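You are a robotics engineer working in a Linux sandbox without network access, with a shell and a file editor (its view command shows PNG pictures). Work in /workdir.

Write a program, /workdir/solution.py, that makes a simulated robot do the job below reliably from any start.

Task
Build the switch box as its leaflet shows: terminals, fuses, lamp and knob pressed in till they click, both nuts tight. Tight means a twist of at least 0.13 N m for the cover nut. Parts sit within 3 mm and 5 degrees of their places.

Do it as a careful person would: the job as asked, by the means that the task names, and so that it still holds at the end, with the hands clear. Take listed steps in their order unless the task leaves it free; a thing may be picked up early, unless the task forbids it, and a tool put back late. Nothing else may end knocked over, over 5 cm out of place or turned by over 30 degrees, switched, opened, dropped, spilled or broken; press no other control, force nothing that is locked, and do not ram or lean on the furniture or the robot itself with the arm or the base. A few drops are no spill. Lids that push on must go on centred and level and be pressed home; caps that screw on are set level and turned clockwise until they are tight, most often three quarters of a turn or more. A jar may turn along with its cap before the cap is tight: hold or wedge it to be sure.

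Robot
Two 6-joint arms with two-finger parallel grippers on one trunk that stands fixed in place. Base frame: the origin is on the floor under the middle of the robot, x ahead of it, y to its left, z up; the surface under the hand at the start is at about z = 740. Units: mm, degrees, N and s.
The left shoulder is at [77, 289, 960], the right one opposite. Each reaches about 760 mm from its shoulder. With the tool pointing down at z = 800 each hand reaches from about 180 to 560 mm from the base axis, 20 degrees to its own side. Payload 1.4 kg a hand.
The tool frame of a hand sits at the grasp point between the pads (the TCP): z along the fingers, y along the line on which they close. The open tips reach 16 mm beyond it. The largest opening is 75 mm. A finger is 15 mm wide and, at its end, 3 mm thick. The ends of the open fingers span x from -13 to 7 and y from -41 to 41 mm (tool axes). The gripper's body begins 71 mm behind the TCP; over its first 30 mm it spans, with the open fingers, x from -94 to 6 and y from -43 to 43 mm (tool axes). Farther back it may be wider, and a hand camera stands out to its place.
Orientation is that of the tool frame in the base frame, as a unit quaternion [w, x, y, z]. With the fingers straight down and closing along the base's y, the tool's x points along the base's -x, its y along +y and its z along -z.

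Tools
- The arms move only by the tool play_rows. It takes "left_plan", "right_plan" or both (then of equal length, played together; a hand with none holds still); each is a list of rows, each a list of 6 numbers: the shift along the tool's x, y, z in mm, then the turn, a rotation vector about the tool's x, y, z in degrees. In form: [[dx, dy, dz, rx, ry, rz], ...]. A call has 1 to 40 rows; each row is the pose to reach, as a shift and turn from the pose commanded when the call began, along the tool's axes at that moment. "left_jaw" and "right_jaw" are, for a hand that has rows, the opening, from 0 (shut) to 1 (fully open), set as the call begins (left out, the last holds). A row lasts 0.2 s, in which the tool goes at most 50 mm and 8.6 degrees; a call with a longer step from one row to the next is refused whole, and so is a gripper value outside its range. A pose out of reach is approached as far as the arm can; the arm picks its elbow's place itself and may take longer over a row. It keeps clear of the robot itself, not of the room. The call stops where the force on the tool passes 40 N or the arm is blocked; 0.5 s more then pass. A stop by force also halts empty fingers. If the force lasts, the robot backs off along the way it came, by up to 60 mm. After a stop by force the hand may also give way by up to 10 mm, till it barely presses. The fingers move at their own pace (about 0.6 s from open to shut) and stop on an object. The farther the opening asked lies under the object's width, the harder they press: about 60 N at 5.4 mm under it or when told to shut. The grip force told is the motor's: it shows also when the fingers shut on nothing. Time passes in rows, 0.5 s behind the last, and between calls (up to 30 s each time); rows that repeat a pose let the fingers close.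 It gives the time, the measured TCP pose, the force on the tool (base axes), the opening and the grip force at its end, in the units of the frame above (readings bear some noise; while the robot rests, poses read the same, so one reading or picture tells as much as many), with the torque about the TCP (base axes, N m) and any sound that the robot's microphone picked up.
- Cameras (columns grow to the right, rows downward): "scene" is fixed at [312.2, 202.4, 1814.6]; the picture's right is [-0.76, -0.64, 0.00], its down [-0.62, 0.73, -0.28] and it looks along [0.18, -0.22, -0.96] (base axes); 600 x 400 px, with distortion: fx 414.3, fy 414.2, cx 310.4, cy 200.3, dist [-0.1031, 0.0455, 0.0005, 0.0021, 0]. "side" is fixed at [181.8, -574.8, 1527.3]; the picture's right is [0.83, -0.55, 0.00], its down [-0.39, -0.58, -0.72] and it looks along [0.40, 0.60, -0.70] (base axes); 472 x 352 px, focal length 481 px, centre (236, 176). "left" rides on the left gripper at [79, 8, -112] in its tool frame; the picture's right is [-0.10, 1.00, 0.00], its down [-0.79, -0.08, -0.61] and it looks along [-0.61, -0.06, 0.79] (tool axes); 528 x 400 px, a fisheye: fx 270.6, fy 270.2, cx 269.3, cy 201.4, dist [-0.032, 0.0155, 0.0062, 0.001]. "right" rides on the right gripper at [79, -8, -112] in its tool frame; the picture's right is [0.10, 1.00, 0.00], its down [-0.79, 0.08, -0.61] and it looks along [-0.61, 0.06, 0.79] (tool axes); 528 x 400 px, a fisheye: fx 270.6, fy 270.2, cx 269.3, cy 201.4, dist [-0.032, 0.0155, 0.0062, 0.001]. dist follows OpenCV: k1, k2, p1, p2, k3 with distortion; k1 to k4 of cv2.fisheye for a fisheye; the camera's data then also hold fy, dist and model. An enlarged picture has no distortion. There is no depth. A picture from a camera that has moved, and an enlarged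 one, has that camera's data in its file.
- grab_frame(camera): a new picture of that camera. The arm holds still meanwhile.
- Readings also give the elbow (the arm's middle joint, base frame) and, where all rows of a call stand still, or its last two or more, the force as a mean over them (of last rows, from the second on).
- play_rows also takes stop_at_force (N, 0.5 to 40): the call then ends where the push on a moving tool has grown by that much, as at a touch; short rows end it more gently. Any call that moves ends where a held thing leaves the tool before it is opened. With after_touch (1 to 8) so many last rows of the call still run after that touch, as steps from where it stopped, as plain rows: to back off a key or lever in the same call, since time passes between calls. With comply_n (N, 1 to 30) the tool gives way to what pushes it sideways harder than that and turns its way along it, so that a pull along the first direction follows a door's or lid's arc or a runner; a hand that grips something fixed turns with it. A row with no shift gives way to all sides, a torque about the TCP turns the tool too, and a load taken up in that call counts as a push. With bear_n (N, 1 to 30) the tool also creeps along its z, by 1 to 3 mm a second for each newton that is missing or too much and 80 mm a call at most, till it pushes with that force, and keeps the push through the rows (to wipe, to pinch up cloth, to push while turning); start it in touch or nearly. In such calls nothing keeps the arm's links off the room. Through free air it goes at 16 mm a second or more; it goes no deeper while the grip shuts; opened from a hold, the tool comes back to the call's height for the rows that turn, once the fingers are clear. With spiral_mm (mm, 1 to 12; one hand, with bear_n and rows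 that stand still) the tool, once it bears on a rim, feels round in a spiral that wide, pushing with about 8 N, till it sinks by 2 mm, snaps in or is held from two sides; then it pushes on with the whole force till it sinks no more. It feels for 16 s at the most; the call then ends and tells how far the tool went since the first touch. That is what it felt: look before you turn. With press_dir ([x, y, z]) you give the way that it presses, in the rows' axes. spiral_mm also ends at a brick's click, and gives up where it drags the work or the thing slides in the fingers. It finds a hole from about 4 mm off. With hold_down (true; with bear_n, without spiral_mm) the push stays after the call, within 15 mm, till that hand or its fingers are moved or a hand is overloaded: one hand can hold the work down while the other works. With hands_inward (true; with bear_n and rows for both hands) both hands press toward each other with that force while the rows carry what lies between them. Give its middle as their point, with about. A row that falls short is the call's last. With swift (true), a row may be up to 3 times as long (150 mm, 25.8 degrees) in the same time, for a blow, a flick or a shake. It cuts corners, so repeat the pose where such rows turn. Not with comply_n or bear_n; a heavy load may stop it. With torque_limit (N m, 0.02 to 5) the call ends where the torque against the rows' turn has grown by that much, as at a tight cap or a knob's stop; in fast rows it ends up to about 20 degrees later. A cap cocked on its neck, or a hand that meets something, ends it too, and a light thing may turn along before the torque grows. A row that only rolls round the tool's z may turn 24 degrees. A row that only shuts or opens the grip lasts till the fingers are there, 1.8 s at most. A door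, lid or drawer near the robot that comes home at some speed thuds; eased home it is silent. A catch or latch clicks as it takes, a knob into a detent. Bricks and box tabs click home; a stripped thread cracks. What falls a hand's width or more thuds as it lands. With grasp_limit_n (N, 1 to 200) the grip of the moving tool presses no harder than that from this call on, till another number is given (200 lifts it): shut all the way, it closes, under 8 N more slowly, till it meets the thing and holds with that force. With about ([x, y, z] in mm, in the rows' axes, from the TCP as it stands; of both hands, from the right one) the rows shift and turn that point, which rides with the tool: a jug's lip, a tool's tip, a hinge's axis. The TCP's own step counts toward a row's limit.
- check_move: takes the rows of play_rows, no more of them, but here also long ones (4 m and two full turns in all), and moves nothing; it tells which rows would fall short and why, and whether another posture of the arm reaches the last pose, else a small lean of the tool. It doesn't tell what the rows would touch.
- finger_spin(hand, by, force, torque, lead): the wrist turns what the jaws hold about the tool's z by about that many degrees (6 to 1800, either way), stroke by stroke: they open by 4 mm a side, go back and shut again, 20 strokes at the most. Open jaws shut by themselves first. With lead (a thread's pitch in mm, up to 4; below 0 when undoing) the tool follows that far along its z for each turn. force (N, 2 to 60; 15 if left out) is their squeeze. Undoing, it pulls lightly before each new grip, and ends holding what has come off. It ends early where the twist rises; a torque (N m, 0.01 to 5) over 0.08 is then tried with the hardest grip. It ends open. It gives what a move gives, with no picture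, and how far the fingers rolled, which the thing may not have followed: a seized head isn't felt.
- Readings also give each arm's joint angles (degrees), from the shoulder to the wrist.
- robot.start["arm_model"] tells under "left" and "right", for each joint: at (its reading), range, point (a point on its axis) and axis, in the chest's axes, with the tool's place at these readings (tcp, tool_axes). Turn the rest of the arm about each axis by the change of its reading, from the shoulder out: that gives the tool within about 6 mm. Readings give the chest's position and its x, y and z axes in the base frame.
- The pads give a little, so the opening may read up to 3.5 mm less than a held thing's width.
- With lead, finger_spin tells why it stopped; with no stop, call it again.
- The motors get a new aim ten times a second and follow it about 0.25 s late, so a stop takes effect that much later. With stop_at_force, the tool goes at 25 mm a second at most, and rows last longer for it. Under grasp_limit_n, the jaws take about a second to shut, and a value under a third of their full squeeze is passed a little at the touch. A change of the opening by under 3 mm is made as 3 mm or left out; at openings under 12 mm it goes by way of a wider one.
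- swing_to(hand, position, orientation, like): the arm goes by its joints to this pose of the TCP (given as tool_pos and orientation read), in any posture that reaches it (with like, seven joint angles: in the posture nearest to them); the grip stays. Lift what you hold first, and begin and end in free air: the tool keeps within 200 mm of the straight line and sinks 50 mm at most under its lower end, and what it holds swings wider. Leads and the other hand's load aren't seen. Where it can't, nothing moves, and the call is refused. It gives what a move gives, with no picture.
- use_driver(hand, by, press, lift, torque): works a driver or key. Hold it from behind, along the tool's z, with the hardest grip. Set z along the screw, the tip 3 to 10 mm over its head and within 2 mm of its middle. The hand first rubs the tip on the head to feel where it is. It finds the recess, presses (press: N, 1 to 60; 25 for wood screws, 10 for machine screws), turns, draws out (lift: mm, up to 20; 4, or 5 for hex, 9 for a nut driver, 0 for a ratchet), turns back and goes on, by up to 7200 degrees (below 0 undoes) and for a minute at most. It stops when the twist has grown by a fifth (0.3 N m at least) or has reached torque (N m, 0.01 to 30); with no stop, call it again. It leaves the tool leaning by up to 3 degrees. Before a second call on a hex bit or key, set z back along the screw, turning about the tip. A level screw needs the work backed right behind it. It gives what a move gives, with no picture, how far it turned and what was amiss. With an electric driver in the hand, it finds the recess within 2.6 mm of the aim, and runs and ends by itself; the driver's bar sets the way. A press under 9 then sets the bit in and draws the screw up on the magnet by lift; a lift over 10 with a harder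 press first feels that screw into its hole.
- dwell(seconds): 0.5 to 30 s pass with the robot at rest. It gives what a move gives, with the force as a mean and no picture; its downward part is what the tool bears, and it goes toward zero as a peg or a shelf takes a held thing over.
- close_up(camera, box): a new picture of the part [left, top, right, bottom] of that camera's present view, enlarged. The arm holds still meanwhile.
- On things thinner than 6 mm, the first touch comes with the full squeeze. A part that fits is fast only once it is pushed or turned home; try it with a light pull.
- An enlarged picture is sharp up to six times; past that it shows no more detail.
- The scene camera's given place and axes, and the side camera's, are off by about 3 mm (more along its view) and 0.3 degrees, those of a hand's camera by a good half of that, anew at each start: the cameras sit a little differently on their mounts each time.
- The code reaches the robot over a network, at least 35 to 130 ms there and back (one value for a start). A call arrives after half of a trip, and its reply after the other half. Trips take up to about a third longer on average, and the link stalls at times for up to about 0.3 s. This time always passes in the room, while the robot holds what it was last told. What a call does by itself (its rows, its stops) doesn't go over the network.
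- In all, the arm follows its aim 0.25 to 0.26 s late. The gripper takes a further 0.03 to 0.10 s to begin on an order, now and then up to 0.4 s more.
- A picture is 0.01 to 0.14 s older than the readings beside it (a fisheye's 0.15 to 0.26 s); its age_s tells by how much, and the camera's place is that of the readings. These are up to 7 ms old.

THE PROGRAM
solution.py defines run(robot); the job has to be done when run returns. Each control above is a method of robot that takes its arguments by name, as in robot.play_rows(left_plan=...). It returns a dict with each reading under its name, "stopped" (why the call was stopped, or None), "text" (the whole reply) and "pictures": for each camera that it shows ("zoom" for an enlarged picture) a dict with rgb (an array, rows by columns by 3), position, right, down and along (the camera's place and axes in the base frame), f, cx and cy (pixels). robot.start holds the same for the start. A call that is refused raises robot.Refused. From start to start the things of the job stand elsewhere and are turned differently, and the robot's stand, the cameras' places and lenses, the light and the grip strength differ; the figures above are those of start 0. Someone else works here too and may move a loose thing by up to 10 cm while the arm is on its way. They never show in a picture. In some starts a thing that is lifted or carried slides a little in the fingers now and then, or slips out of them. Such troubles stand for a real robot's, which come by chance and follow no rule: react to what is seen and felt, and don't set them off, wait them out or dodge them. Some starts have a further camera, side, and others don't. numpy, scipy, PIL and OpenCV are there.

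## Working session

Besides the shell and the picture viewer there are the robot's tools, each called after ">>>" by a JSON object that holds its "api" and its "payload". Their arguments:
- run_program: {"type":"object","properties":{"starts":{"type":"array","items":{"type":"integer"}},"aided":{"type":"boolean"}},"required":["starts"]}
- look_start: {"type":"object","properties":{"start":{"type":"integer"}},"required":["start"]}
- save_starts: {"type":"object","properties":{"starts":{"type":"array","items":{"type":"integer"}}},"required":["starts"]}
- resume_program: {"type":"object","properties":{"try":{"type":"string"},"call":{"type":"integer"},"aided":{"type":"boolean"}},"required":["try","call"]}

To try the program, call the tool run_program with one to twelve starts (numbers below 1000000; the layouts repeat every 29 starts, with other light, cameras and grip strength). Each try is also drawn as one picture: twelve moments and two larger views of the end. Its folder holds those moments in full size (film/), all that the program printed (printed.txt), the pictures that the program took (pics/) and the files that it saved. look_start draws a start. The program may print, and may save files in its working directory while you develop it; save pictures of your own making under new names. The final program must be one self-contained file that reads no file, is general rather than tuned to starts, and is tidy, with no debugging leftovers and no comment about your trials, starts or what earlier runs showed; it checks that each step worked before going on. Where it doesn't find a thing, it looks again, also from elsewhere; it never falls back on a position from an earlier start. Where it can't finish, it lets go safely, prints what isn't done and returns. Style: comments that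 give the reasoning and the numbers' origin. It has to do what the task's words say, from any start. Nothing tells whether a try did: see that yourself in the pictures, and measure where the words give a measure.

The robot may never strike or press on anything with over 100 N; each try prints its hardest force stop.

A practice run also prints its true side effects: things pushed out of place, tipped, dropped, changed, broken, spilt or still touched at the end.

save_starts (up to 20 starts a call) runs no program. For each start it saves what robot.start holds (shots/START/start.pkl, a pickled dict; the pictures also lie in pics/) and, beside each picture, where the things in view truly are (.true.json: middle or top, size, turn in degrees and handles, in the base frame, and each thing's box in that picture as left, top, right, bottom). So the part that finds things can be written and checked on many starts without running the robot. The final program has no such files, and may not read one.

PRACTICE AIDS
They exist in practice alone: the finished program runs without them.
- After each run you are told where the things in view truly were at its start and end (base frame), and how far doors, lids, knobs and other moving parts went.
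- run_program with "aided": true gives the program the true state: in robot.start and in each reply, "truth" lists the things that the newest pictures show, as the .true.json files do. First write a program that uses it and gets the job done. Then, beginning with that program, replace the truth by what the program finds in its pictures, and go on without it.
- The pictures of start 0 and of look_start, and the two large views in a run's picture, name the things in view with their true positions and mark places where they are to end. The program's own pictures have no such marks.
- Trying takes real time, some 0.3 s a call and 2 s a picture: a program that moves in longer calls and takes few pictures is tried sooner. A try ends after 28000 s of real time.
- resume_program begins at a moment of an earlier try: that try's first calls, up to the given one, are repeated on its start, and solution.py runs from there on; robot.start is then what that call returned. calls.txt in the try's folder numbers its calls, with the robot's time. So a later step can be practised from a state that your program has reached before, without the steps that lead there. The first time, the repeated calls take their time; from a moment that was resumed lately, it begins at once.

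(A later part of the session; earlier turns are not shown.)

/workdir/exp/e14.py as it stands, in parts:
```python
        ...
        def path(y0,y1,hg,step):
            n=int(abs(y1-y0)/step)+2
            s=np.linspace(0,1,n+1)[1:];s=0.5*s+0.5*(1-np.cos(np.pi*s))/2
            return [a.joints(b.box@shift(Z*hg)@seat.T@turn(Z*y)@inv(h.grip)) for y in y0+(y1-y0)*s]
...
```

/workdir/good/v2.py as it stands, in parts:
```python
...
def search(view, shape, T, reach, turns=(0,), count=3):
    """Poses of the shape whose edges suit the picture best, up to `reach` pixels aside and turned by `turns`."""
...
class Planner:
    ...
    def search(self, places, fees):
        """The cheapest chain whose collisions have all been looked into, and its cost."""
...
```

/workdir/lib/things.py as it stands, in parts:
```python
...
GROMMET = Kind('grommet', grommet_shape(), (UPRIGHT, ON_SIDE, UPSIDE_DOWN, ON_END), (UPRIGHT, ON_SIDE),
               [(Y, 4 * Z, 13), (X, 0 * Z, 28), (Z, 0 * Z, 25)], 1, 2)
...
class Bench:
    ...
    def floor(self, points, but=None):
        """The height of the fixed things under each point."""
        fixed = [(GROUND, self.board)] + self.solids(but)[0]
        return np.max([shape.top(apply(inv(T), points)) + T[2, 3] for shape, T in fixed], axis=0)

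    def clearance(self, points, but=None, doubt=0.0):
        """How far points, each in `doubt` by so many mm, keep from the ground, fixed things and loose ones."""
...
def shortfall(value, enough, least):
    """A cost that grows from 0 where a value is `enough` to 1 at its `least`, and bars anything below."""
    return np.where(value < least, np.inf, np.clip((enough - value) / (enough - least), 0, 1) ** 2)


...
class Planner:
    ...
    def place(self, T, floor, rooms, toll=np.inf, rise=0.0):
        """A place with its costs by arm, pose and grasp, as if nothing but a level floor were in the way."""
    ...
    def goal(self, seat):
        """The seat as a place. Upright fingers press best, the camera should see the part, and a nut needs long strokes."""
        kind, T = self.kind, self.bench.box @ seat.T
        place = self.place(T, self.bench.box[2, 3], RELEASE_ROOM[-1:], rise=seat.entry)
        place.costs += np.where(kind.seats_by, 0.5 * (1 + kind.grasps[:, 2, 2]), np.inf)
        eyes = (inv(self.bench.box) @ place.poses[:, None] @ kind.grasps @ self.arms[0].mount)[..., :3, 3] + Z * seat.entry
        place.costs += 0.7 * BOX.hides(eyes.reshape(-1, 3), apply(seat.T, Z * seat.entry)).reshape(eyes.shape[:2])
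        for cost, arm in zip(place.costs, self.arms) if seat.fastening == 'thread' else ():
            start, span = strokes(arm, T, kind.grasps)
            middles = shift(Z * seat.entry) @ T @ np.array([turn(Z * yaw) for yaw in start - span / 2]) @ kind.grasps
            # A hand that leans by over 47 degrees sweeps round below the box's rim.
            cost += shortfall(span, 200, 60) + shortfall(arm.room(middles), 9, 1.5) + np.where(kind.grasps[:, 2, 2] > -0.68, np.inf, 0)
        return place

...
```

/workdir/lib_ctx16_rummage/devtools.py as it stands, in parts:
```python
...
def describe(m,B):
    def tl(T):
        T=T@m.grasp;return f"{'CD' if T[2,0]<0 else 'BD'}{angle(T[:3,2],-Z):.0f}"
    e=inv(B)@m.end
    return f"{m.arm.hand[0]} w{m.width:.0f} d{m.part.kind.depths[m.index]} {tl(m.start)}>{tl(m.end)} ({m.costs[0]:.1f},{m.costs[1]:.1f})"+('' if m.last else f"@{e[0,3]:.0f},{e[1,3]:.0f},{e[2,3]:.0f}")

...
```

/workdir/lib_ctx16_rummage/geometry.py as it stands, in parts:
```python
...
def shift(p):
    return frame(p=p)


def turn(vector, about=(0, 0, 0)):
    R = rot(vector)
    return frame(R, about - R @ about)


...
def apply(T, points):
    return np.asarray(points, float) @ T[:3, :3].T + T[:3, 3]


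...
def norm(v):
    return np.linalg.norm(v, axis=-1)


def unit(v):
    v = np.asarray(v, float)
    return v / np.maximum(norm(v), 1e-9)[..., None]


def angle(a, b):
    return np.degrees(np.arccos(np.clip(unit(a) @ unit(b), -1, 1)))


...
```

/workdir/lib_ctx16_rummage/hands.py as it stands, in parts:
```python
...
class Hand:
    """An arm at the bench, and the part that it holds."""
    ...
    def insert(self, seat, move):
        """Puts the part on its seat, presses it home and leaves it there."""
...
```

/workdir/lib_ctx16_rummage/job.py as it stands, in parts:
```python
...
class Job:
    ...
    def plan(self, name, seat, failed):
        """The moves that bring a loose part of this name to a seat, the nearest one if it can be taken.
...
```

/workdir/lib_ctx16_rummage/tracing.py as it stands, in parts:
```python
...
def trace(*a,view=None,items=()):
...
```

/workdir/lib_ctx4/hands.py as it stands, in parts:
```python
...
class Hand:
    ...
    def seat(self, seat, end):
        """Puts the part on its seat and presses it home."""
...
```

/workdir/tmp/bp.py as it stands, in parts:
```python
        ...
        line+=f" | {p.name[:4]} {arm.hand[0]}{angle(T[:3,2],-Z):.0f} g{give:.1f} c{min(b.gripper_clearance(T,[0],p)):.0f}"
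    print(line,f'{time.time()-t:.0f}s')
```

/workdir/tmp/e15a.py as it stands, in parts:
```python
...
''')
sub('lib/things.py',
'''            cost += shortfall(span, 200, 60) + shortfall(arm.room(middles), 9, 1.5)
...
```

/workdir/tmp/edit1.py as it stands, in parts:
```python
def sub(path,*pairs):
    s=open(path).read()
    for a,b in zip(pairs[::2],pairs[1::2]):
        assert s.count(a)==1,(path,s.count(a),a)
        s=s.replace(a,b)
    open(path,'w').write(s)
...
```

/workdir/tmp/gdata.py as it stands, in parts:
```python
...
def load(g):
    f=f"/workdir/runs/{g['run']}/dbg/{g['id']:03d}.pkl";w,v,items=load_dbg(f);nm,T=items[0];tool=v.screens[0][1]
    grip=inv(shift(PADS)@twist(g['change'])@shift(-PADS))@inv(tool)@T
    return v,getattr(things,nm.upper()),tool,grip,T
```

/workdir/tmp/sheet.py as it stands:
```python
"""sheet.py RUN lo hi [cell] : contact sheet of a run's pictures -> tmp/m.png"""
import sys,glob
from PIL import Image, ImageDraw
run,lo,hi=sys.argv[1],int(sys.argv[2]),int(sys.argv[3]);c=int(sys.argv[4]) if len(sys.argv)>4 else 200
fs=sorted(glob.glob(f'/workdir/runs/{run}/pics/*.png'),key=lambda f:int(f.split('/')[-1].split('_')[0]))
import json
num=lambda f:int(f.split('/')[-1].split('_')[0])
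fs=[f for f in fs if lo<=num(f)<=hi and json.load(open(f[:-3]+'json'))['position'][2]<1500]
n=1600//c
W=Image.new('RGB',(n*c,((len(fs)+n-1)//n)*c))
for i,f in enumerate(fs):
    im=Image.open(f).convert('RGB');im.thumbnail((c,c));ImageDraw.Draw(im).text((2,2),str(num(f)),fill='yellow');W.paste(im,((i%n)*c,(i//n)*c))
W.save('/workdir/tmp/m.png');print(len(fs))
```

>>> {"api": "run_program", "payload": {"starts": [219,214], "aided": true}}

```text
start 219: the program ran to its end; ended at 1091 s after 541 calls; force stops 0; side effects: none; picture: runs/051_start219/film.png
truly, at the start (base frame, mm): cable grommet middle [390.0, 130.0, 765.0], turned -11.0 degrees; cable grommet middle [345.0, 182.0, 758.0], turned 82.0 degrees; cover panel middle [606.0, 345.0, 776.0], turned -90.0 degrees; grey terminal middle [649.0, -218.0, 756.0], turned -90.0 degrees; blue terminal middle [346.0, -66.0, 754.0], turned -180.0 degrees; green terminal middle [407.0, -31.0, 759.0], turned -147.0 degrees; fuse carrier middle [607.0, -43.0, 761.0], turned 59.0 degrees; cover nut middle [420.0, 389.0, 759.0], turned 87.0 degrees; fuse carrier middle [556.0, -115.0, 768.0], turned -90.0 degrees; cover nut middle [491.0, -115.0, 759.0], turned 90.0 degrees; pilot lamp middle [556.0, -175.0, 768.0], turned 90.0 degrees; fluted knob middle [492.0, -31.0, 760.0], turned 173.0 degrees; switch box middle [521.0, 120.0, 781.0], turned -90.0 degrees; assembly board middle [521.0, 120.0, 752.0], turned -90.0 degrees
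truly, at the end (base frame, mm): cable grommet middle [490.0, 210.0, 781.0], turned 90.0 degrees; cable grommet middle [490.0, 31.0, 781.0], turned 90.0 degrees; cover panel middle [519.0, 120.0, 806.0], turned -90.0 degrees; grey terminal middle [536.0, 171.0, 771.0], turned -90.0 degrees; blue terminal middle [536.0, 154.0, 771.0], turned 90.0 degrees; green terminal middle [536.0, 137.0, 771.0], turned 90.0 degrees; fuse carrier middle [536.0, 105.0, 774.0], turned -90.0 degrees; cover nut middle [520.0, 197.0, 809.0], turned 116.0 degrees; fuse carrier middle [536.0, 75.0, 774.0], turned -90.0 degrees; cover nut middle [520.0, 45.0, 809.0], turned 76.0 degrees; pilot lamp middle [484.0, 79.0, 796.0], turned 67.0 degrees; fluted knob middle [484.0, 160.0, 804.0], turned -66.0 degrees; ear defenders middle [100.0, -750.0, 1001.0], turned 170.0 degrees; safety goggles middle [-100.0, -650.0, 997.0], turned -170.0 degrees; top tool cabinet drawer middle [-100.0, -617.0, 872.0], slid to 0.0 (shut 0.0, open 375.0); second tool cabinet drawer middle [-100.0, -617.0, 779.0], slid to 0.0 (shut 0.0, open 375.0)
truly, parts that move: top tool cabinet drawer slides from 0 (shut) to 375 (open) mm: 0 at the start, 0 to 0 on the way, 0 at the end; second tool cabinet drawer slides from 0 (shut) to 375 (open) mm: 0 at the start, 0 to 0 on the way, 0 at the end
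blue terminal: the blue terminal is not where it was
grey terminal: the grey terminal had to be shoved into the open
The switch box is built.

start 214: the program ran to its end; ended at 938 s after 518 calls; force stops 1, the hardest at 40 N; side effects: none; picture: runs/051_start214/film.png
truly, at the start (base frame, mm): cable grommet middle [345.0, 150.0, 753.0], turned 118.0 degrees; cable grommet middle [661.0, -8.0, 765.0], turned -64.0 degrees; cover panel middle [606.0, 345.0, 776.0], turned -90.0 degrees; grey terminal middle [485.0, -151.0, 759.0], turned 29.0 degrees; blue terminal middle [421.0, -120.0, 766.0], turned -90.0 degrees; green terminal middle [507.0, -25.0, 759.0], turned -178.0 degrees; fuse carrier middle [567.0, -88.0, 761.0], turned -82.0 degrees; cover nut middle [447.0, 395.0, 759.0], turned -27.0 degrees; fuse carrier middle [327.0, -57.0, 749.0], turned -67.0 degrees; cover nut middle [429.0, -63.0, 759.0], turned -45.0 degrees; pilot lamp middle [556.0, -175.0, 768.0], turned 90.0 degrees; fluted knob middle [362.0, -111.0, 760.0], turned -46.0 degrees; switch box middle [521.0, 120.0, 781.0], turned -90.0 degrees; assembly board middle [521.0, 120.0, 752.0], turned -90.0 degrees
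truly, at the end (base frame, mm): cable grommet middle [490.0, 211.0, 781.0], turned 90.0 degrees; cable grommet middle [491.0, 31.0, 781.0], turned -89.0 degrees; cover panel middle [519.0, 120.0, 806.0], turned -90.0 degrees; grey terminal middle [536.0, 171.0, 771.0], turned 90.0 degrees; blue terminal middle [536.0, 154.0, 771.0], turned -90.0 degrees; green terminal middle [536.0, 137.0, 771.0], turned -90.0 degrees; fuse carrier middle [536.0, 105.0, 774.0], turned -90.0 degrees; cover nut middle [520.0, 197.0, 809.0], turned 55.0 degrees; fuse carrier middle [536.0, 75.0, 774.0], turned -90.0 degrees; cover nut middle [521.0, 45.0, 809.0], turned 33.0 degrees; pilot lamp middle [484.0, 80.0, 796.0], turned 172.0 degrees; fluted knob middle [484.0, 161.0, 804.0], turned -46.0 degrees; ear defenders middle [100.0, -750.0, 1001.0], turned 170.0 degrees; safety goggles middle [-100.0, -650.0, 997.0], turned -170.0 degrees; top tool cabinet drawer middle [-100.0, -617.0, 872.0], slid to 0.0 (shut 0.0, open 375.0); second tool cabinet drawer middle [-100.0, -617.0, 779.0], slid to 0.0 (shut 0.0, open 375.0)
truly, parts that move: top tool cabinet drawer slides from 0 (shut) to 375 (open) mm: 0 at the start, 0 to 0 on the way, 0 at the end; second tool cabinet drawer slides from 0 (shut) to 375 (open) mm: 0 at the start, 0 to 0 on the way, 0 at the end
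The switch box is built.
```

```bash
cd /workdir; cp good/v2.py solution.py; python3 - <<'E'
import glob,re,collections
rows=[]
for f in sorted(glob.glob('runs/04[1-7]*/trace.txt')+glob.glob('runs/051*/trace.txt')):
    cur=None
    for l in open(f):
        m=re.search(r"PLAN (?!shove|turning)(.*?) ([\d.]+|inf) \[(.*)\]",l)
        if m and m.group(3):
            last=re.findall(r"'([^']*)'",m.group(3))[-1]
            if cur and cur['n']: rows.append(cur)
            cur=dict(run=f.split('/')[1],name=m.group(1),last=last,n=0,ok=False,asides=[])
        if cur and 'landed' in l: cur['n']+=1;cur['asides'].append(re.search(r'landed (\[[^]]*\])',l).group(1))
        if cur and 'INSPECT' in l: cur['ok']=True
    if cur and cur['n']: rows.append(cur)
by=collections.defaultdict(list)
for r in rows:
    a=re.search(r'>([CB]D)(\d+)',r['last']);by[r['name'].split()[-1]].append(((1 if a.group(1)=='CD' else -1)*int(a.group(2)),r['n'] if r['ok'] else -r['n']))
for k,v in by.items():
    d=collections.defaultdict(list)
    for a,n in v: d[a].append(n)
    print(k)
    for a in sorted(d): print('  ',a,d[a])
E
python3 tmp/sheet.py 049_start214 330 500 160
```

```text
terminal
   -15 [-6, 1]
   -10 [1, 1, 1]
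   -5 [1, 1, 1]
   0 [1, 1, 1, 1, 1, 1, 1, 1, 1, 1, 1, 1, 1, 1, 1, 1, 1, 1]
   20 [1, 1, 2, 1]
   25 [1, 1, 1, 1, 1, 1, 1, 1, 1, 1, 1, 1, 1, 1, 1, 1, 1, 1, 1, 1]
   30 [1, 1]
   35 [1, 1, 1, 1, 1, 1, 1, 1, 1, 1, 1, 1]
   40 [1, 1, 1, 1, 1, 1, 1, 1, 1, 1, 1, 1, 1, 1, 1, 1, 1, 1, 1, 1, 1, 1, 1, 1, 1, 1, 1]
   45 [1, 1, 1]
   50 [1, 1, 1]
   55 [1, 1, 1]
carrier
   -5 [1, 1]
   15 [1, 2]
   20 [1, 1, 1, 1, 1, 1]
   25 [1, 1, 1, 1, 1, 1, 1, 1, 1]
   30 [1, 1]
   35 [1, 1, 1, 1, 1]
   40 [1, 1, 1, 1, 1, 1]
   45 [1, 1, 1, 1, 1]
   50 [1]
   55 [1, 2, 1, 1, 1, 1, 1, 1, 1, 1, 1, 1, 1, 1, 1, 1, 1, 1, 1, 1, 1, 1, 1]
grommet
   10 [1, 2]
   15 [3, 1, 3, 3, 1, 1, 3, 1, 3, 1, 1, 3, 1, 1, 1, 1, 1, 1, 1, 1, 1, 1, 1, 1, 1, 6, 1, 1, 1, 1, 1, 1, 1]
   20 [1, 1, 1, 1, 4, 1, 1, 2]
   25 [1, 1, 1, 3]
   30 [3]
   35 [1, 1, 1, 1, 1, 1, 1, 1]
   40 [1, 2]
   50 [-8, 3, 8]
panel
   25 [1, 1, 1, 1, 1, 1, 1, 1, 1, 1, 1, 1, 1, 1, 1, 1]
   30 [1, 1, 1]
   35 [1, 1, 1, 1, 1, 1, 1]
   45 [1]
   50 [6, 1, 1]
nut
   5 [1]
   10 [4, 1, 1, 1, 3, 1, 1, 1, 1, 1, 1, 1, 1, 1, 1, 1]
   15 [1, 2, 2, 1, 1, 1, 4, 1, 1, 1, 1]
   20 [1, 2, 2, 1, 1, 1, 1, 1, 2, 1]
   25 [1]
   30 [1, 1, 2, 1, 1, 1, 1]
   35 [1, 3, 2, 1, 1, 1]
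   40 [4, 2, 2, 1, 1]
   45 [-6, 1]
   55 [2]
   60 [1]
knob
   -35 [1]
   -20 [1, 1]
   -15 [1]
   -10 [1, 1, -10, 1, 1, 1]
   -5 [1, 1, 1]
   0 [-10]
   15 [1]
   20 [1]
   25 [1, 3, 1, 1, 1, 1, 1, 1, 1]
   30 [1, 1, 1, 4]
   35 [3]
   40 [1]
lamp
   -25 [1, 1, 1, 1]
   -15 [1]
   -10 [1, 1]
   -5 [1, 1, 1, 1]
   0 [1, 1, 1, 1, 1, 1, 1, 1]
   25 [2]
   30 [1, 1, 1, 1, 1, 1, 1]
   35 [1]
36
```

View /workdir/tmp/m.png

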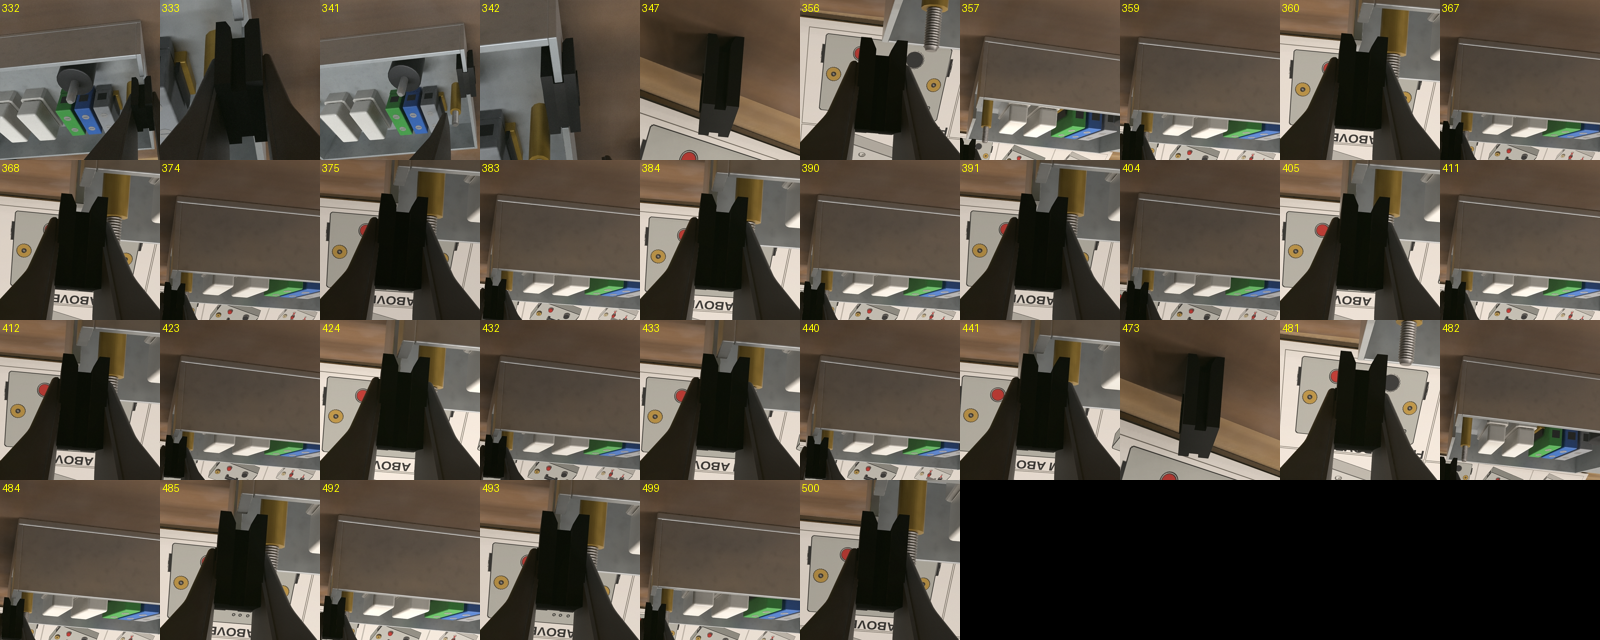

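```bash
cd /workdir; cat tmp/edit1.py; cat tmp/p2.py; cat lib/geometry.py
```

```text
def sub(path,*pairs):
    s=open(path).read()
    for a,b in zip(pairs[::2],pairs[1::2]):
        assert s.count(a)==1,(path,s.count(a),a)
        s=s.replace(a,b)
    open(path,'w').write(s)
def cut(path,start,end,new):
    s=open(path).read();assert s.count(start)==1,(start,s.count(start));a=s.index(start);b=s.index(end,a) if end else len(s)
    open(path,'w').write(s[:a]+new+s[b:])
"""Plans the whole job offline on the stored benches."""
import sys,time;sys.path.insert(0,'/workdir/lib')
from devtools import *
from job import *
import tracing
B=pickle.load(open('/workdir/tmp/benches.pkl','rb'))
def shove(self,part,a,b):
    d=(b-a)[:3,3];part.shoves+=1;part.T=shift(unit(d)*(norm(d)-45))@part.T
Hand.shove=shove;Hand.park=lambda s:0
class R(FakeRobot): Refused=KeyError
for i in [int(a) for a in sys.argv[1:] if a.isdigit()] or range(29):
    j=Job(R(i));b=j.bench
    if i in B: b.board,b.box,ps=B[i]
    else: tb=truth_bench(truth_of(i));b.board=b.box=tb.box;ps=[(p.name,p.T) for p in tb.parts]
    ps=list(ps)
    for p in b.parts:
        k=[n for n,(name,T) in enumerate(ps) if name==p.name][0];p.T=ps.pop(k)[1]
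    out=[];tot=0;t0=time.time()
    for p,seat in j.steps:
        t=time.time()
        pl=None
        for _ in range(4):
            try: pl=j.plan(p.name,seat,[]);break
            except Mishap as e: out.append(f'  {e}')
        if not pl: continue
        tot+=len(pl);worst=max(max(m.costs[0],m.costs[1]-(0 if not m.last else .6)) for m in pl)
        extra=''
        if seat.fastening=='thread': e=j.hands[pl[-1].arm].stroke_ends(seat,pl[-1]);extra=f' stroke {e[0]-e[1]:.0f}'
        if '-v' in sys.argv or len(pl)>3 or worst>0.9 or extra and e[0]-e[1]<100: out.append(f"   {p.name[:8]} {time.time()-t:.1f}s "+' | '.join(describe(m,b.box) for m in pl)+extra)
        q=pl[0].part;q.T=b.box@seat.T;q.seated=True
    print(i,'moves',tot,f'{time.time()-t0:.0f}s',*['\n'+o for o in out],flush=True)
import functools
import itertools

import cv2
import numpy as np
from scipy.spatial import ConvexHull
from scipy.spatial.transform import Rotation
from tracing import trace, checkpoint

# ----------------------------------------------------------------------------------------------------
# Geometry. Poses are 4 x 4 matrices, lengths are in mm and angles in degrees.
# ----------------------------------------------------------------------------------------------------

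X, Y, Z = np.eye(3)


def rot(vector):
    """The rotation matrix of a rotation vector."""
    return cv2.Rodrigues(np.radians(np.asarray(vector, float)))[0]


def rvec(R):
    return Rotation.from_matrix(R[:3, :3]).as_rotvec(degrees=True)


def frame(R=np.eye(3), p=(0, 0, 0)):
    T = np.eye(4)
    T[:3, :3], T[:3, 3] = R, p
    return T


def shift(p):
    return frame(p=p)


def turn(vector, about=(0, 0, 0)):
    R = rot(vector)
    return frame(R, about - R @ about)


def inv(T):
    return frame(T[:3, :3].T, -T[:3, :3].T @ T[:3, 3])


def apply(T, points):
    return np.asarray(points, float) @ T[:3, :3].T + T[:3, 3]


def twist(v):
    """A pose from a shift and a rotation vector."""
    return frame(rot(v[3:]), v[:3])


def untwist(T):
    return np.r_[T[:3, 3], rvec(T)]


def norm(v):
    return np.linalg.norm(v, axis=-1)


def unit(v):
    v = np.asarray(v, float)
    return v / np.maximum(norm(v), 1e-9)[..., None]


def angle(a, b):
    return np.degrees(np.arccos(np.clip(unit(a) @ unit(b), -1, 1)))


def heading(v):
    return np.degrees(np.arctan2(v[1], v[0]))


def between(A, B, share):
    return frame(A[:3, :3] @ rot(share * rvec(inv(A) @ B)), A[:3, 3] + share * (B - A)[:3, 3])


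def rectangle(x0, x1, y0, y1, cut=0.0):
    """The outline of a rectangle, its corners cut off by `cut`."""
    if not cut:
        return [(x0, y0), (x1, y0), (x1, y1), (x0, y1)]
    return [(x0 + cut, y0), (x1 - cut, y0), (x1, y0 + cut), (x1, y1 - cut),
            (x1 - cut, y1), (x0 + cut, y1), (x0, y1 - cut), (x0, y0 + cut)]


# ----------------------------------------------------------------------------------------------------
# Kinematics, with the link lengths of robot.start["arm_model"]. The joints are taken as azimuth,
# shoulder, elbow, wrist pitch, wrist yaw and roll, with the same signs for both arms.
# ----------------------------------------------------------------------------------------------------

SIDE = {'left': 1, 'right': -1}
BASE = {hand: np.array([60.0, 300.0 * side, 960.0]) for hand, side in SIDE.items()}
SHOULDER_OUT, UPPER_ARM, FOREARM, WRIST = 20.0, 264.0, np.array([245.0, 0.0, 60.0]), 74.0
TCP = np.array([44.0, 0.0, 166.3])             # from the wrist's middle, in the tool's axes
CAMERA = np.array([79.0, 0.0, -112.0])         # from the TCP, give or take 8 mm to the side
DOWN = np.diag([-1.0, 1.0, -1.0])              # the tool's axes with the fingers straight down
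# The arm model's ranges, cut to the room ahead. The arm is straight at an elbow of 14 and stops following at 27.
JOINT_LOW = np.array([-100, -60, 27, -88, -88, -118.0])
JOINT_HIGH = np.array([100, 110, 158, 88, 88, 118.0])


def chain(hand, q):
    """The tool's pose, and a point on each joint's axis with that axis."""
    R = rot(Z * q[0])
    points, axes = [BASE[hand]], [Z]
    for link, bend in ((X * SHOULDER_OUT, q[1]), (Z * UPPER_ARM, q[2] - 90), (FOREARM, q[3] - 90)):
        points.append(points[-1] + R @ link)
        axes.append(R[:, 1])
        R = R @ rot(Y * bend)
    points += [points[-1] - R[:, 2] * WRIST] * 2
    axes.append(R[:, 0])
    R = R @ rot(X * q[4])
    axes.append(R[:, 2])
    R = R @ rot(Z * q[5]) @ DOWN
    return frame(R, points[-1] + R @ TCP), np.array(points), np.array(axes)


def fk(hand, q):
    return chain(hand, q)[0]


def jacobian(hand, q, point=(0, 0, 0)):
    """Shift of a point of the tool and turn of the tool, in the base's axes, for a degree of each joint."""
    T, points, axes = chain(hand, q)
    return np.vstack([np.radians(np.cross(axes, apply(T, point) - points)).T, axes.T])


def ik(hand, T):
    """The joints for one tool pose or an array of them. Out of reach, the elbow comes out straight."""
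    R = T[..., :3, :3]
    wrist = T[..., :3, 3] - R @ TCP - BASE[hand]
    azimuth = np.arctan2(wrist[..., 1], wrist[..., 0])
    c, s = np.cos(azimuth)[..., None], np.sin(azimuth)[..., None]
    R = R @ DOWN
    out, across = c * R[..., 0, :] + s * R[..., 1, :], c * R[..., 1, :] - s * R[..., 0, :]
    pitch = np.arctan2(out[..., 2], R[..., 2, 2])
    x = norm(wrist[..., :2]) - SHOULDER_OUT + WRIST * np.sin(pitch)
    z = wrist[..., 2] + WRIST * np.cos(pitch)
    fore = norm(FOREARM)
    bend = np.arccos(np.clip((x * x + z * z - UPPER_ARM ** 2 - fore ** 2) / (2 * UPPER_ARM * fore), -1, 1))
    shoulder = np.arctan2(x, z) - np.arctan2(fore * np.sin(bend), UPPER_ARM + fore * np.cos(bend))
    elbow = bend + np.arctan2(FOREARM[2], FOREARM[0])
    yaw, roll = np.arcsin(np.clip(-across[..., 2], -1, 1)), np.arctan2(across[..., 0], across[..., 1])
    return np.degrees(np.stack([azimuth, shoulder, elbow, np.pi + pitch - shoulder - elbow, yaw, roll], axis=-1))


def joint_room(q):
    """How far the nearest joint is from its limit. Near straight, the elbow's degrees are worth less."""
    return np.minimum((q - JOINT_LOW) * [1, 1, 0.3, 1, 1, 1], JOINT_HIGH - q).min(axis=-1)


def trunk_room(T):
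    """How far the camera and the wrist keep from the trunk, in about the degrees that it takes them to get there.

    The robot holds the camera at an x of 200 and the wrist at 185; the readings may be 10 mm off."""
    camera, wrist = (T[..., 0, :] @ np.r_[point, 1] for point in (CAMERA, -TCP))
    return np.minimum(camera - 210, wrist - 195) / 4


def pointing(p, yaw=0.0, lean=0.0):
    """A tool pose: fingers down, then leaning away from the robot and turned about the vertical."""
    return frame(rot(Z * yaw) @ rot(-Y * lean) @ DOWN, p)


def weight_torques(hand, q):
    """Rough torques (N m) of the links' weights on the joints; only their pattern matters."""
    T, points, axes = chain(hand, q)
    masses = np.array([0, 1.2, 1.0, 0.45, 0.4, 0.7])
    middles = np.vstack([(points[:5] + points[1:]) / 2, points[5] + T[:3, 2] * 75])
    return np.array([np.cross(masses[j:] @ (middles[j:] - points[j]), -Z * 9.81e-3) @ axes[j] for j in range(6)])


def adjoint(T):
    """Takes a twist in the frame T into the frame that T is given in."""
    R = T[:3, :3]
    return np.block([[R, np.radians(np.cross(T[:3, 3], R.T)).T], [np.zeros((3, 3)), R]])


def spread_in(T, deviations):
    """The covariance, in a part's frame, of a twist with these deviations in the frame T (given in the part's)."""
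    return adjoint(T) @ np.diag(np.square(deviations)) @ adjoint(T).T
```

```bash
cd /workdir; cat > tmp/g1.py <<'E'
import sys;sys.path.insert(0,'/workdir/lib')
from devtools import *
from job import *
class R(FakeRobot): Refused=KeyError
j=Job(R(0));arm=list(j.hands)[0]
k=GROMMET
for g,d,s in zip(k.grasps,k.depths,k.seats_by):
    if s and d in(4,10) and g[2,2]<-.4 and g[2,0]<=0:
        e=(g@arm.mount)[:3,3];print(round(angle(g[:3,2],-Z)),d,round(min(angle(e,X),angle(e,-X)),1))
E
python3 tmp/g1.py | tr '\n' ';'
```

```text
0 4.0 58.4;0 10.0 57.2;65 4.0 6.7;65 10.0 7.8;60 4.0 3.2;60 10.0 3.9;55 4.0 5.2;55 10.0 4.3;50 4.0 9.6;50 10.0 8.5;45 4.0 14.4;45 10.0 13.2;40 4.0 19.3;40 10.0 18.1;35 4.0 24.2;35 10.0 23.0;30 4.0 29.1;30 10.0 27.9;25 4.0 34.0;25 10.0 32.8;20 4.0 38.9;20 10.0 37.7;15 4.0 43.8;15 10.0 42.5;10 4.0 48.7;10 10.0 47.4;5 4.0 53.5;5 10.0 52.3;
```

```bash
cd /workdir; python3 - <<'E'
import sys;sys.path.insert(0,'tmp')
from edit1 import *
sub('lib/things.py',"""apply(seat.T, Z * seat.entry)).reshape(eyes.shape[:2])
""","""apply(seat.T, Z * seat.entry)).reshape(eyes.shape[:2])
        if seat.tight is not None:      # a picture errs most along the line of sight, so that should run across the tight way
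            place.costs += 5 * shortfall(90 - np.abs(90 - angle(eyes - apply(seat.T, Z * seat.entry), seat.tight)), 22, 0)
""")
E
cat runs/0[3-5]*/printed.txt | grep -v "^The switch\|^Not done" | sed 's/stopped in row [0-9]* ([a-z]* hand)//' | cut -c1-90 | sort | uniq -c | sort -rn | head -50; time python3 tmp/p2.py 11 16 2 6 12 27 -v | grep "moves\|cable"
```

```text
     19 grey terminal: no grey terminal is to be seen
     14 fuse carrier: no fuse carrier is to be seen
     13 cover nut: the cover nut is not where it was
     12 grey terminal: the grey terminal had to be shoved into the open
     11 blue terminal: the box is not to be seen
     10 blue terminal: : the arm was blocked (hand on something outside); the commanded pose is no
      7 fluted knob: the fluted knob does not go in
      7 blue terminal: the fingers meet something at the blue terminal
      5 green terminal: the green terminal is not where it was
      5 green terminal: the fingers meet something at the green terminal
      5 cable grommet: the cable grommet is not where it was
      5 blue terminal: the blue terminal is not where it was
      4 green terminal: the fingers do not get the green terminal
      4 cover nut: : the held thing left the tool; the commanded pose is now the measured one
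      4 cable grommet: the fingers meet something at the cable grommet
      4 cable grommet: the cable grommet does not go in
      4 
      3 green terminal: the held thing left the tool
      3 cover nut: the fingers miss the nut
      3 cover nut: : the force on the tool passed its limit at 40 N (the readings are from after t
      2 right_elbow: [26.0, -258.9, 1213.9]
      2 grey terminal: the grey terminal is not where it was
      2 grey terminal: the grey terminal is not on its seat
      2 grey terminal: the fingers meet something at the grey terminal
      2 grey terminal: : the held thing left the tool; the commanded pose is now the measured one
      2 fuse carrier: the held thing left the tool
      2 fuse carrier: the fuse carrier has slid too far in the fingers
      2 cover nut: the cover nut does not go in
      2 blue terminal: the blue terminal had to be shoved into the open
      2 34 : the arm was blocked; the commanded pose is now the measured one
      1 time_s: 332.6
      1 time_s: 133.9
      1 stops so far: 3
      1 stops so far: 2
      1 still [0.4 0.5 1.6] [-4.1  3.4 25.9] [] None [([537.0, 103.0, 771.0], [757.0, 785.0], -90.
      1 right_wrist_torque: [0.02, -0.11, -0.07]
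      1 right_wrist_torque: [-0.05, -0.03, 0.02]
      1 right_tool_pos: [534.5, -16.3, 793.9]
      1 right_tool_pos: [197.4, -464.2, 1065.1]
      1 right_orientation: [0.142, 0.418, 0.895, -0.067]
      1 right_orientation: [-0.355, 0.65, -0.593, -0.317]
      1 right_joint angles: [19.8, 56.7, 0.0, 75.1, 20.2, 38.3, -61.6]
      1 right_joint angles: [-50.2, -16.1, 0.0, 98.1, 79.9, 89.9, -0.1]
      1 right_gripper_width: 53.8
      1 right_gripper_width: 38.9
      1 right_gripper_force: 55.5
      1 right_gripper_force: 0.0
      1 right_force: [-3.5, -1.7, 12.8]
      1 right_force: [-0.1, 0.0, 0.1]
      1 right_elbow: [285.9, -218.8, 1105.0]
11 moves 17 18s 
   cable gr 0.2s l w13 d7.0 CD15>CD15 (0.0,0.0) 
   cable gr 0.1s r w13 d1.5 CD45>CD45 (0.3,0.8) 
16 moves 19 33s 
   cable gr 0.2s l w13 d10.0 CD15>CD15 (0.0,0.0) 
   cable gr 0.9s l w13 d10.0 CD10>BD20 (0.0,0.0)@-131,109,13 | l w13 d10.0 CD15>CD15 (0.0,0.0) 
2 moves 20 21s 
   cable gr 0.1s l w13 d10.0 CD20>CD20 (0.0,0.0) 
   cable gr 0.6s r w13 d10.0 CD9>BD20 (0.0,0.0)@-130,-130,13 | r w13 d10.0 CD15>CD15 (0.0,0.0) 
6 moves 18 19s 
   cable gr 0.3s l w13 d7.0 CD37>CD20 (0.1,0.0) 
   cable gr 0.1s l w13 d10.0 CD15>CD15 (0.0,0.0) 
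12 moves 19 30s 
   cable gr 0.5s l w13 d10.0 CD7>BD20 (0.0,0.0)@-130,129,13 | l w13 d10.0 CD20>CD20 (0.0,0.0) 
   cable gr 4.1s r w28 d7.0 CD40>CD40 (0.0,0.0)@-130,-31,13 | r w13 d10.0 CD15>CD15 (0.0,0.0) 
27 moves 22 27s 
   cable gr 0.1s l w13 d10.0 CD15>CD15 (0.0,0.0) 
   cable gr 5.3s l w28 d4.0 CD0>BD0 (0.0,0.0)@-130,-69,7 | r w28 d1.5 BD35>CD55 (0.1,0.0)@-50,-289,13 | r w13 d10.0 CD15>CD15 (0.0,0.0) 
real	2m28.614s
user	2m25.665s
sys	0m0.733s
```

```bash
cd /workdir; cat > tmp/p3.py <<'E'
"""Plans one part from random places: p3.py seed count"""
import sys,time;sys.path.insert(0,'/workdir/lib')
from devtools import *
from job import *
import tracing
B=pickle.load(open('/workdir/tmp/benches.pkl','rb'))
def shove(self,part,a,b):
    d=(b-a)[:3,3];part.shoves+=1;part.T=shift(unit(d)*(norm(d)-45))@part.T
Hand.shove=shove;Hand.park=lambda s:0
class R(FakeRobot): Refused=KeyError
rng=np.random.default_rng(int(sys.argv[1]))
for it in range(int(sys.argv[2])):
    i=int(rng.choice([k for k in B if k<29]));j=Job(R(i));b=j.bench
    b.board,b.box,ps=B[i];ps=list(ps)
    for p in b.parts:
        k=[n for n,(name,T) in enumerate(ps) if name==p.name][0];p.T=ps.pop(k)[1]
    n=int(rng.choice([0,1,2,3,4,5,6,8,9,10]))
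    for p,seat in j.steps[:n]: p.T=b.box@seat.T;p.seated=True
    p,seat=j.steps[n]
    for q in b.parts:
        if q is not p and q.name==p.name and not q.seated: q.name='other'
    T0=p.T
    for _ in range(200):
        a=rng.uniform(0,360);r=rng.uniform(30,100)
        xy=T0[:2,3]+r*np.array([np.cos(np.radians(a)),np.sin(np.radians(a))])
        lie=p.kind.lies[0] if rng.random()<.7 else p.kind.lies[rng.integers(len(p.kind.lies))]
        T=shift((*xy,0))@turn(Z*rng.uniform(0,360))@lie
        f=b.floor(apply(T,p.kind.shape.skin),p)
        T=shift(Z*f.max())@T
        if np.ptp(f)<.5 and f.max()<754 and min(b.clearance(apply(T,p.kind.shape.skin),p)[1:])>8 and 310<xy[0]<680: break
    else: continue
    p.T=T;t=time.time();out=[];pl=None
    for _ in range(5):
        try: pl=j.plan(p.name,seat,[]);break
        except Mishap as e: out.append(str(e).replace(p.name,'').replace('had to be shoved into the open','shove'))
    worst=max(max(m.costs[0],m.costs[1]-(0 if not m.last else .6)) for m in pl) if pl else 99
    print('BAD' if worst>3 else 'ok ',i,p.name,T[:3,3].round(),(T-b.box)[1,3].round(),T[2,:3].round(1),f'{time.time()-t:.0f}s',out,f'{worst:.1f}',' | '.join(describe(m,b.box) for m in pl or []),flush=True)
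E
(timeout 560 python3 tmp/p3.py 1 400 > tmp/p3_1.txt 2>&1 &) ; timeout 560 python3 tmp/p3.py 2 400 > tmp/p3_2.txt 2>&1; cat tmp/p3_[12].txt | cut -c1-3 | sort | uniq -c; grep -h "BAD\|Error\|shove" tmp/p3_[12].txt | cut -c1-260
```

```text
     23 BAD
    435 ok 
ok  9 grey terminal [ 563. -392.  760.] -358.0 [-1.  0.  0.] 5s ['the  shove'] 0.2 r w14 d10.0 CD50>BD40 (0.0,0.0)@-130,-70,14 | r w40 d7.0 CD40>CD40 (0.0,0.8)
ok  4 fuse carrier [621. -97. 773.] -169.0 [-1.  0.  0.] 2s ['the  shove'] 0.4 l w18 d1.5 CD45>CD45 (0.4,0.0)@-130,-70,21 | r w18 d1.5 BD45>CD45 (0.0,0.2)
BAD 23 grey terminal [ 610. -156.  766.] -277.0 [ 0.  0. -1.] 4s ['the  shove', 'the  shove', 'the  shove', 'no  is in reach', 'no  is in reach'] 99.0 
BAD 0 cable grommet [325. 138. 753.] 67.0 [ 0.  0. -1.] 6s ['the  shove', 'the  shove', 'the  shove', 'no  is in reach', 'no  is in reach'] 99.0 
BAD 25 cable grommet [603. -10. 765.] 75.0 [0. 0. 1.] 1s [] 5.3 r w28 d7.0 CD50>CD50 (5.3,0.0)@-130,110,13 | r w13 d10.0 CD15>CD15 (0.0,0.0)
BAD 26 grey terminal [610.  -9. 759.] -132.0 [0. 1. 0.] 5s [] 5.4 l w40 d1.5 CD45>BD45 (5.4,0.0)@-131,10,14 | l w40 d4.0 CD20>CD20 (0.0,0.2)
BAD 4 grey terminal [ 665. -128.  772.] -200.0 [-1.  0.  0.] 2s ['the  shove', 'the  shove', 'the  shove', 'no  is in reach', 'no  is in reach'] 99.0 
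ok  5 blue terminal [ 442. -303.  772.] -269.0 [-1.  0.  0.] 2s ['the  shove', 'the  shove'] 1.1 r w14 d1.5 BD35>CD55 (1.1,0.0)@-130,-90,14 | l w40 d1.5 CD40>CD40 (0.0,0.2)
BAD 12 cable grommet [ 612. -168.  765.] -81.0 [ 0.  0. -1.] 3s ['the  shove', 'the  shove', 'the  shove', 'no  is in reach', 'no  is in reach'] 99.0 
BAD 12 blue terminal [ 478. -277.  772.] -189.0 [-1.  0.  0.] 5s ['the  shove', 'the  shove', 'the  shove'] 6.5 r w14 d10.0 BD35>CD55 (6.5,0.0)@-130,129,14 | r w40 d10.0 CD25>CD25 (0.0,0.4)
BAD 19 blue terminal [ 488. -196.  766.] -267.0 [ 0.  0. -1.] 8s ['the  shove', 'the  shove', 'the  shove', 'no  is in reach', 'no  is in reach'] 99.0 
ok  25 blue terminal [ 628. -176.  772.] -91.0 [-1.  0.  0.] 3s ['the  shove', 'the  shove', 'the  shove'] 0.0 r w14 d1.5 BD35>CD55 (0.0,0.0)@-130,50,14 | r w40 d7.0 CD30>CD30 (0.0,0.4)
BAD 2 grey terminal [ 330. -365.  760.] -282.0 [-1.  0.  0.] 9s ['the  shove', 'the  shove', 'no  is in reach', 'no  is in reach', 'no  is in reach'] 99.0 
BAD 15 fuse carrier [ 606. -107.  761.] -125.0 [0. 1. 0.] 2s [] 4.7 r w18 d1.5 CD25>CD25 (4.7,0.0)@-130,9,9 | r w42 d4.0 BD35>CD55 (0.0,0.2)@35,-175,16 | r w18 d1.5 CD25>CD25 (0.0,0.2)
BAD 13 grey terminal [ 672. -281.  747.] -353.0 [0. 1. 0.] 12s ['no  is in reach', 'no  is in reach', 'no  is in reach', 'no  is in reach', 'no  is in reach'] 99.0 
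BAD 13 grey terminal [ 654. -280.  754.] -352.0 [ 0.  0. -1.] 3s ['the  shove', 'the  shove', 'the  shove', 'no  is in reach', 'no  is in reach'] 99.0 
BAD 25 cable grommet [670.  -7. 765.] 77.0 [0. 0. 1.] 4s ['the  shove', 'the  shove'] 5.5 r w28 d1.5 CD40>CD40 (5.5,0.0)@-130,-130,13 | r w13 d10.0 CD15>CD15 (0.0,0.0)
BAD 1 fuse carrier [619. -49. 761.] -68.0 [0. 1. 0.] 1s [] 5.6 r w42 d1.5 CD50>CD50 (5.6,0.0)@-130,-190,9 | r w42 d4.0 BD35>CD55 (0.0,0.2)@35,-175,16 | r w18 d1.5 CD25>CD25 (0.0,0.2)
BAD 15 grey terminal [ 332. -319.  754.] -337.0 [ 0.  0. -1.] 10s ['the  shove', 'the  shove', 'no  is in reach', 'no  is in reach', 'no  is in reach'] 99.0 
ok  12 blue terminal [ 471. -253.  772.] -166.0 [-1.  0.  0.] 4s ['the  shove', 'the  shove'] 0.2 r w14 d10.0 BD35>CD55 (0.2,0.0)@-130,129,14 | r w40 d10.0 CD25>CD25 (0.0,0.4)
BAD 22 blue terminal [392. -84. 772.] -201.0 [-1.  0.  0.] 3s ['the  shove', 'the  shove', 'the  shove', 'no  is in reach', 'no  is in reach'] 99.0 
ok  24 cable grommet [414. 215. 765.] 249.0 [ 0.  0. -1.] 4s ['the  shove'] 0.2 l w28 d1.5 CD55>BD35 (0.2,0.1)@-132,169,7 | l w28 d1.5 BD35>CD55 (0.1,0.0)@-132,249,13 | l w13 d10.0 CD15>CD15 (0.0,0.0)
BAD 19 grey terminal [ 638. -195.  766.] -266.0 [ 0.  0. -1.] 8s ['the  shove', 'the  shove', 'the  shove', 'no  is in reach', 'no  is in reach'] 99.0 
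BAD 3 cable grommet [ 602. -101.  766.] -76.0 [-1.  0.  0.] 2s [] 5.6 r w25 d1.5 CD55>BD35 (5.6,0.1)@-130,90,7 | l w28 d1.5 BD35>CD55 (0.1,0.0)@-130,10,13 | l w13 d10.0 CD15>CD15 (0.0,0.0)
ok  17 grey terminal [ 608. -334.  747.] -355.0 [0. 1. 0.] 6s ['the  shove'] 0.0 r w22 d1.5 CD5>CD5 (0.0,0.0)@-130,-90,7 | l w40 d1.5 BD35>CD55 (0.0,0.0)@-70,210,14 | l w40 d1.5 CD25>CD25 (0.0,0.4)
BAD 10 green terminal [ 386. -169.  766.] -289.0 [ 0.  0. -1.] 7s ['the  shove', 'the  shove', 'the  shove', 'no  is in reach', 'no  is in reach'] 99.0 
BAD 17 blue terminal [617. -56. 759.] -78.0 [0. 1. 0.] 3s [] 5.3 r w40 d1.5 CD30>CD30 (5.3,0.0)@-130,-90,7 | l w40 d1.5 BD35>CD55 (0.0,0.0)@-70,210,14 | l w40 d1.5 CD40>CD40 (0.0,0.2)
ok  21 blue terminal [ 663. -177.  766.] -245.0 [ 0.  0. -1.] 6s ['the  shove', 'the  shove', 'the  shove'] 1.3 r w40 d1.5 CD55>BD35 (1.3,0.0)@-90,-250,7 | l w40 d1.5 CD45>BD45 (0.2,0.0)@-130,-90,14 | l w40 d4.0 CD0>CD0 (0.0,0.2)
ok  5 grey terminal [ 631. -387.  747.] -353.0 [0. 1. 0.] 8s ['the  shove'] 0.5 r w40 d1.5 CD20>CD20 (0.5,0.0)@-130,-90,7 | r w40 d1.5 BD35>CD55 (0.0,0.0)@-130,-170,14 | r w40 d7.0 CD40>CD40 (0.0,0.8)
BAD 21 green terminal [312. -98. 754.] -166.0 [ 0.  0. -1.] 4s ['the  shove', 'the  shove', 'the  shove', 'no  is in reach', 'no  is in reach'] 99.0 
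BAD 18 fuse carrier [625. -45. 761.] -168.0 [0. 1. 0.] 1s [] 5.9 l w42 d1.5 CD45>CD45 (5.9,0.0)@-130,30,9 | r w42 d1.5 CD50>BD40 (0.0,0.1)@35,-235,16 | r w18 d1.5 CD50>CD50 (0.1,0.2)
ok  14 fuse carrier [639. -80. 766.] -197.0 [ 0.  0. -1.] 4s ['the  shove', 'the  shove', 'the  shove'] 1.7 r w18 d1.5 CD45>BD45 (1.7,0.0)@-130,-211,21 | r w18 d1.5 BD30>CD60 (0.0,1.4)
BAD 22 blue terminal [331.  -8. 754.] -125.0 [ 0.  0. -1.] 3s ['the  shove', 'the  shove', 'the  shove', 'no  is in reach', 'no  is in reach'] 99.0 
ok  10 grey terminal [646. -51. 759.] -171.0 [0. 1. 0.] 3s ['the  shove'] 0.5 r w22 d1.5 CD30>CD30 (0.5,0.0)@-130,-210,7 | r w40 d1.5 BD35>CD55 (0.0,0.0)@-130,-50,14 | l w40 d4.0 CD20>CD20 (0.0,0.3)
ok  12 blue terminal [ 508. -301.  766.] -213.0 [ 0.  0. -1.] 12s ['the  shove', 'the  shove', 'the  shove'] 0.0 r w40 d1.5 CD55>BD35 (0.0,0.0)@-130,-111,7 | r w40 d1.5 BD35>CD55 (0.0,0.0)@-130,-111,14 | r w40 d10.0 CD25>CD25 (0.0,0.4)
```

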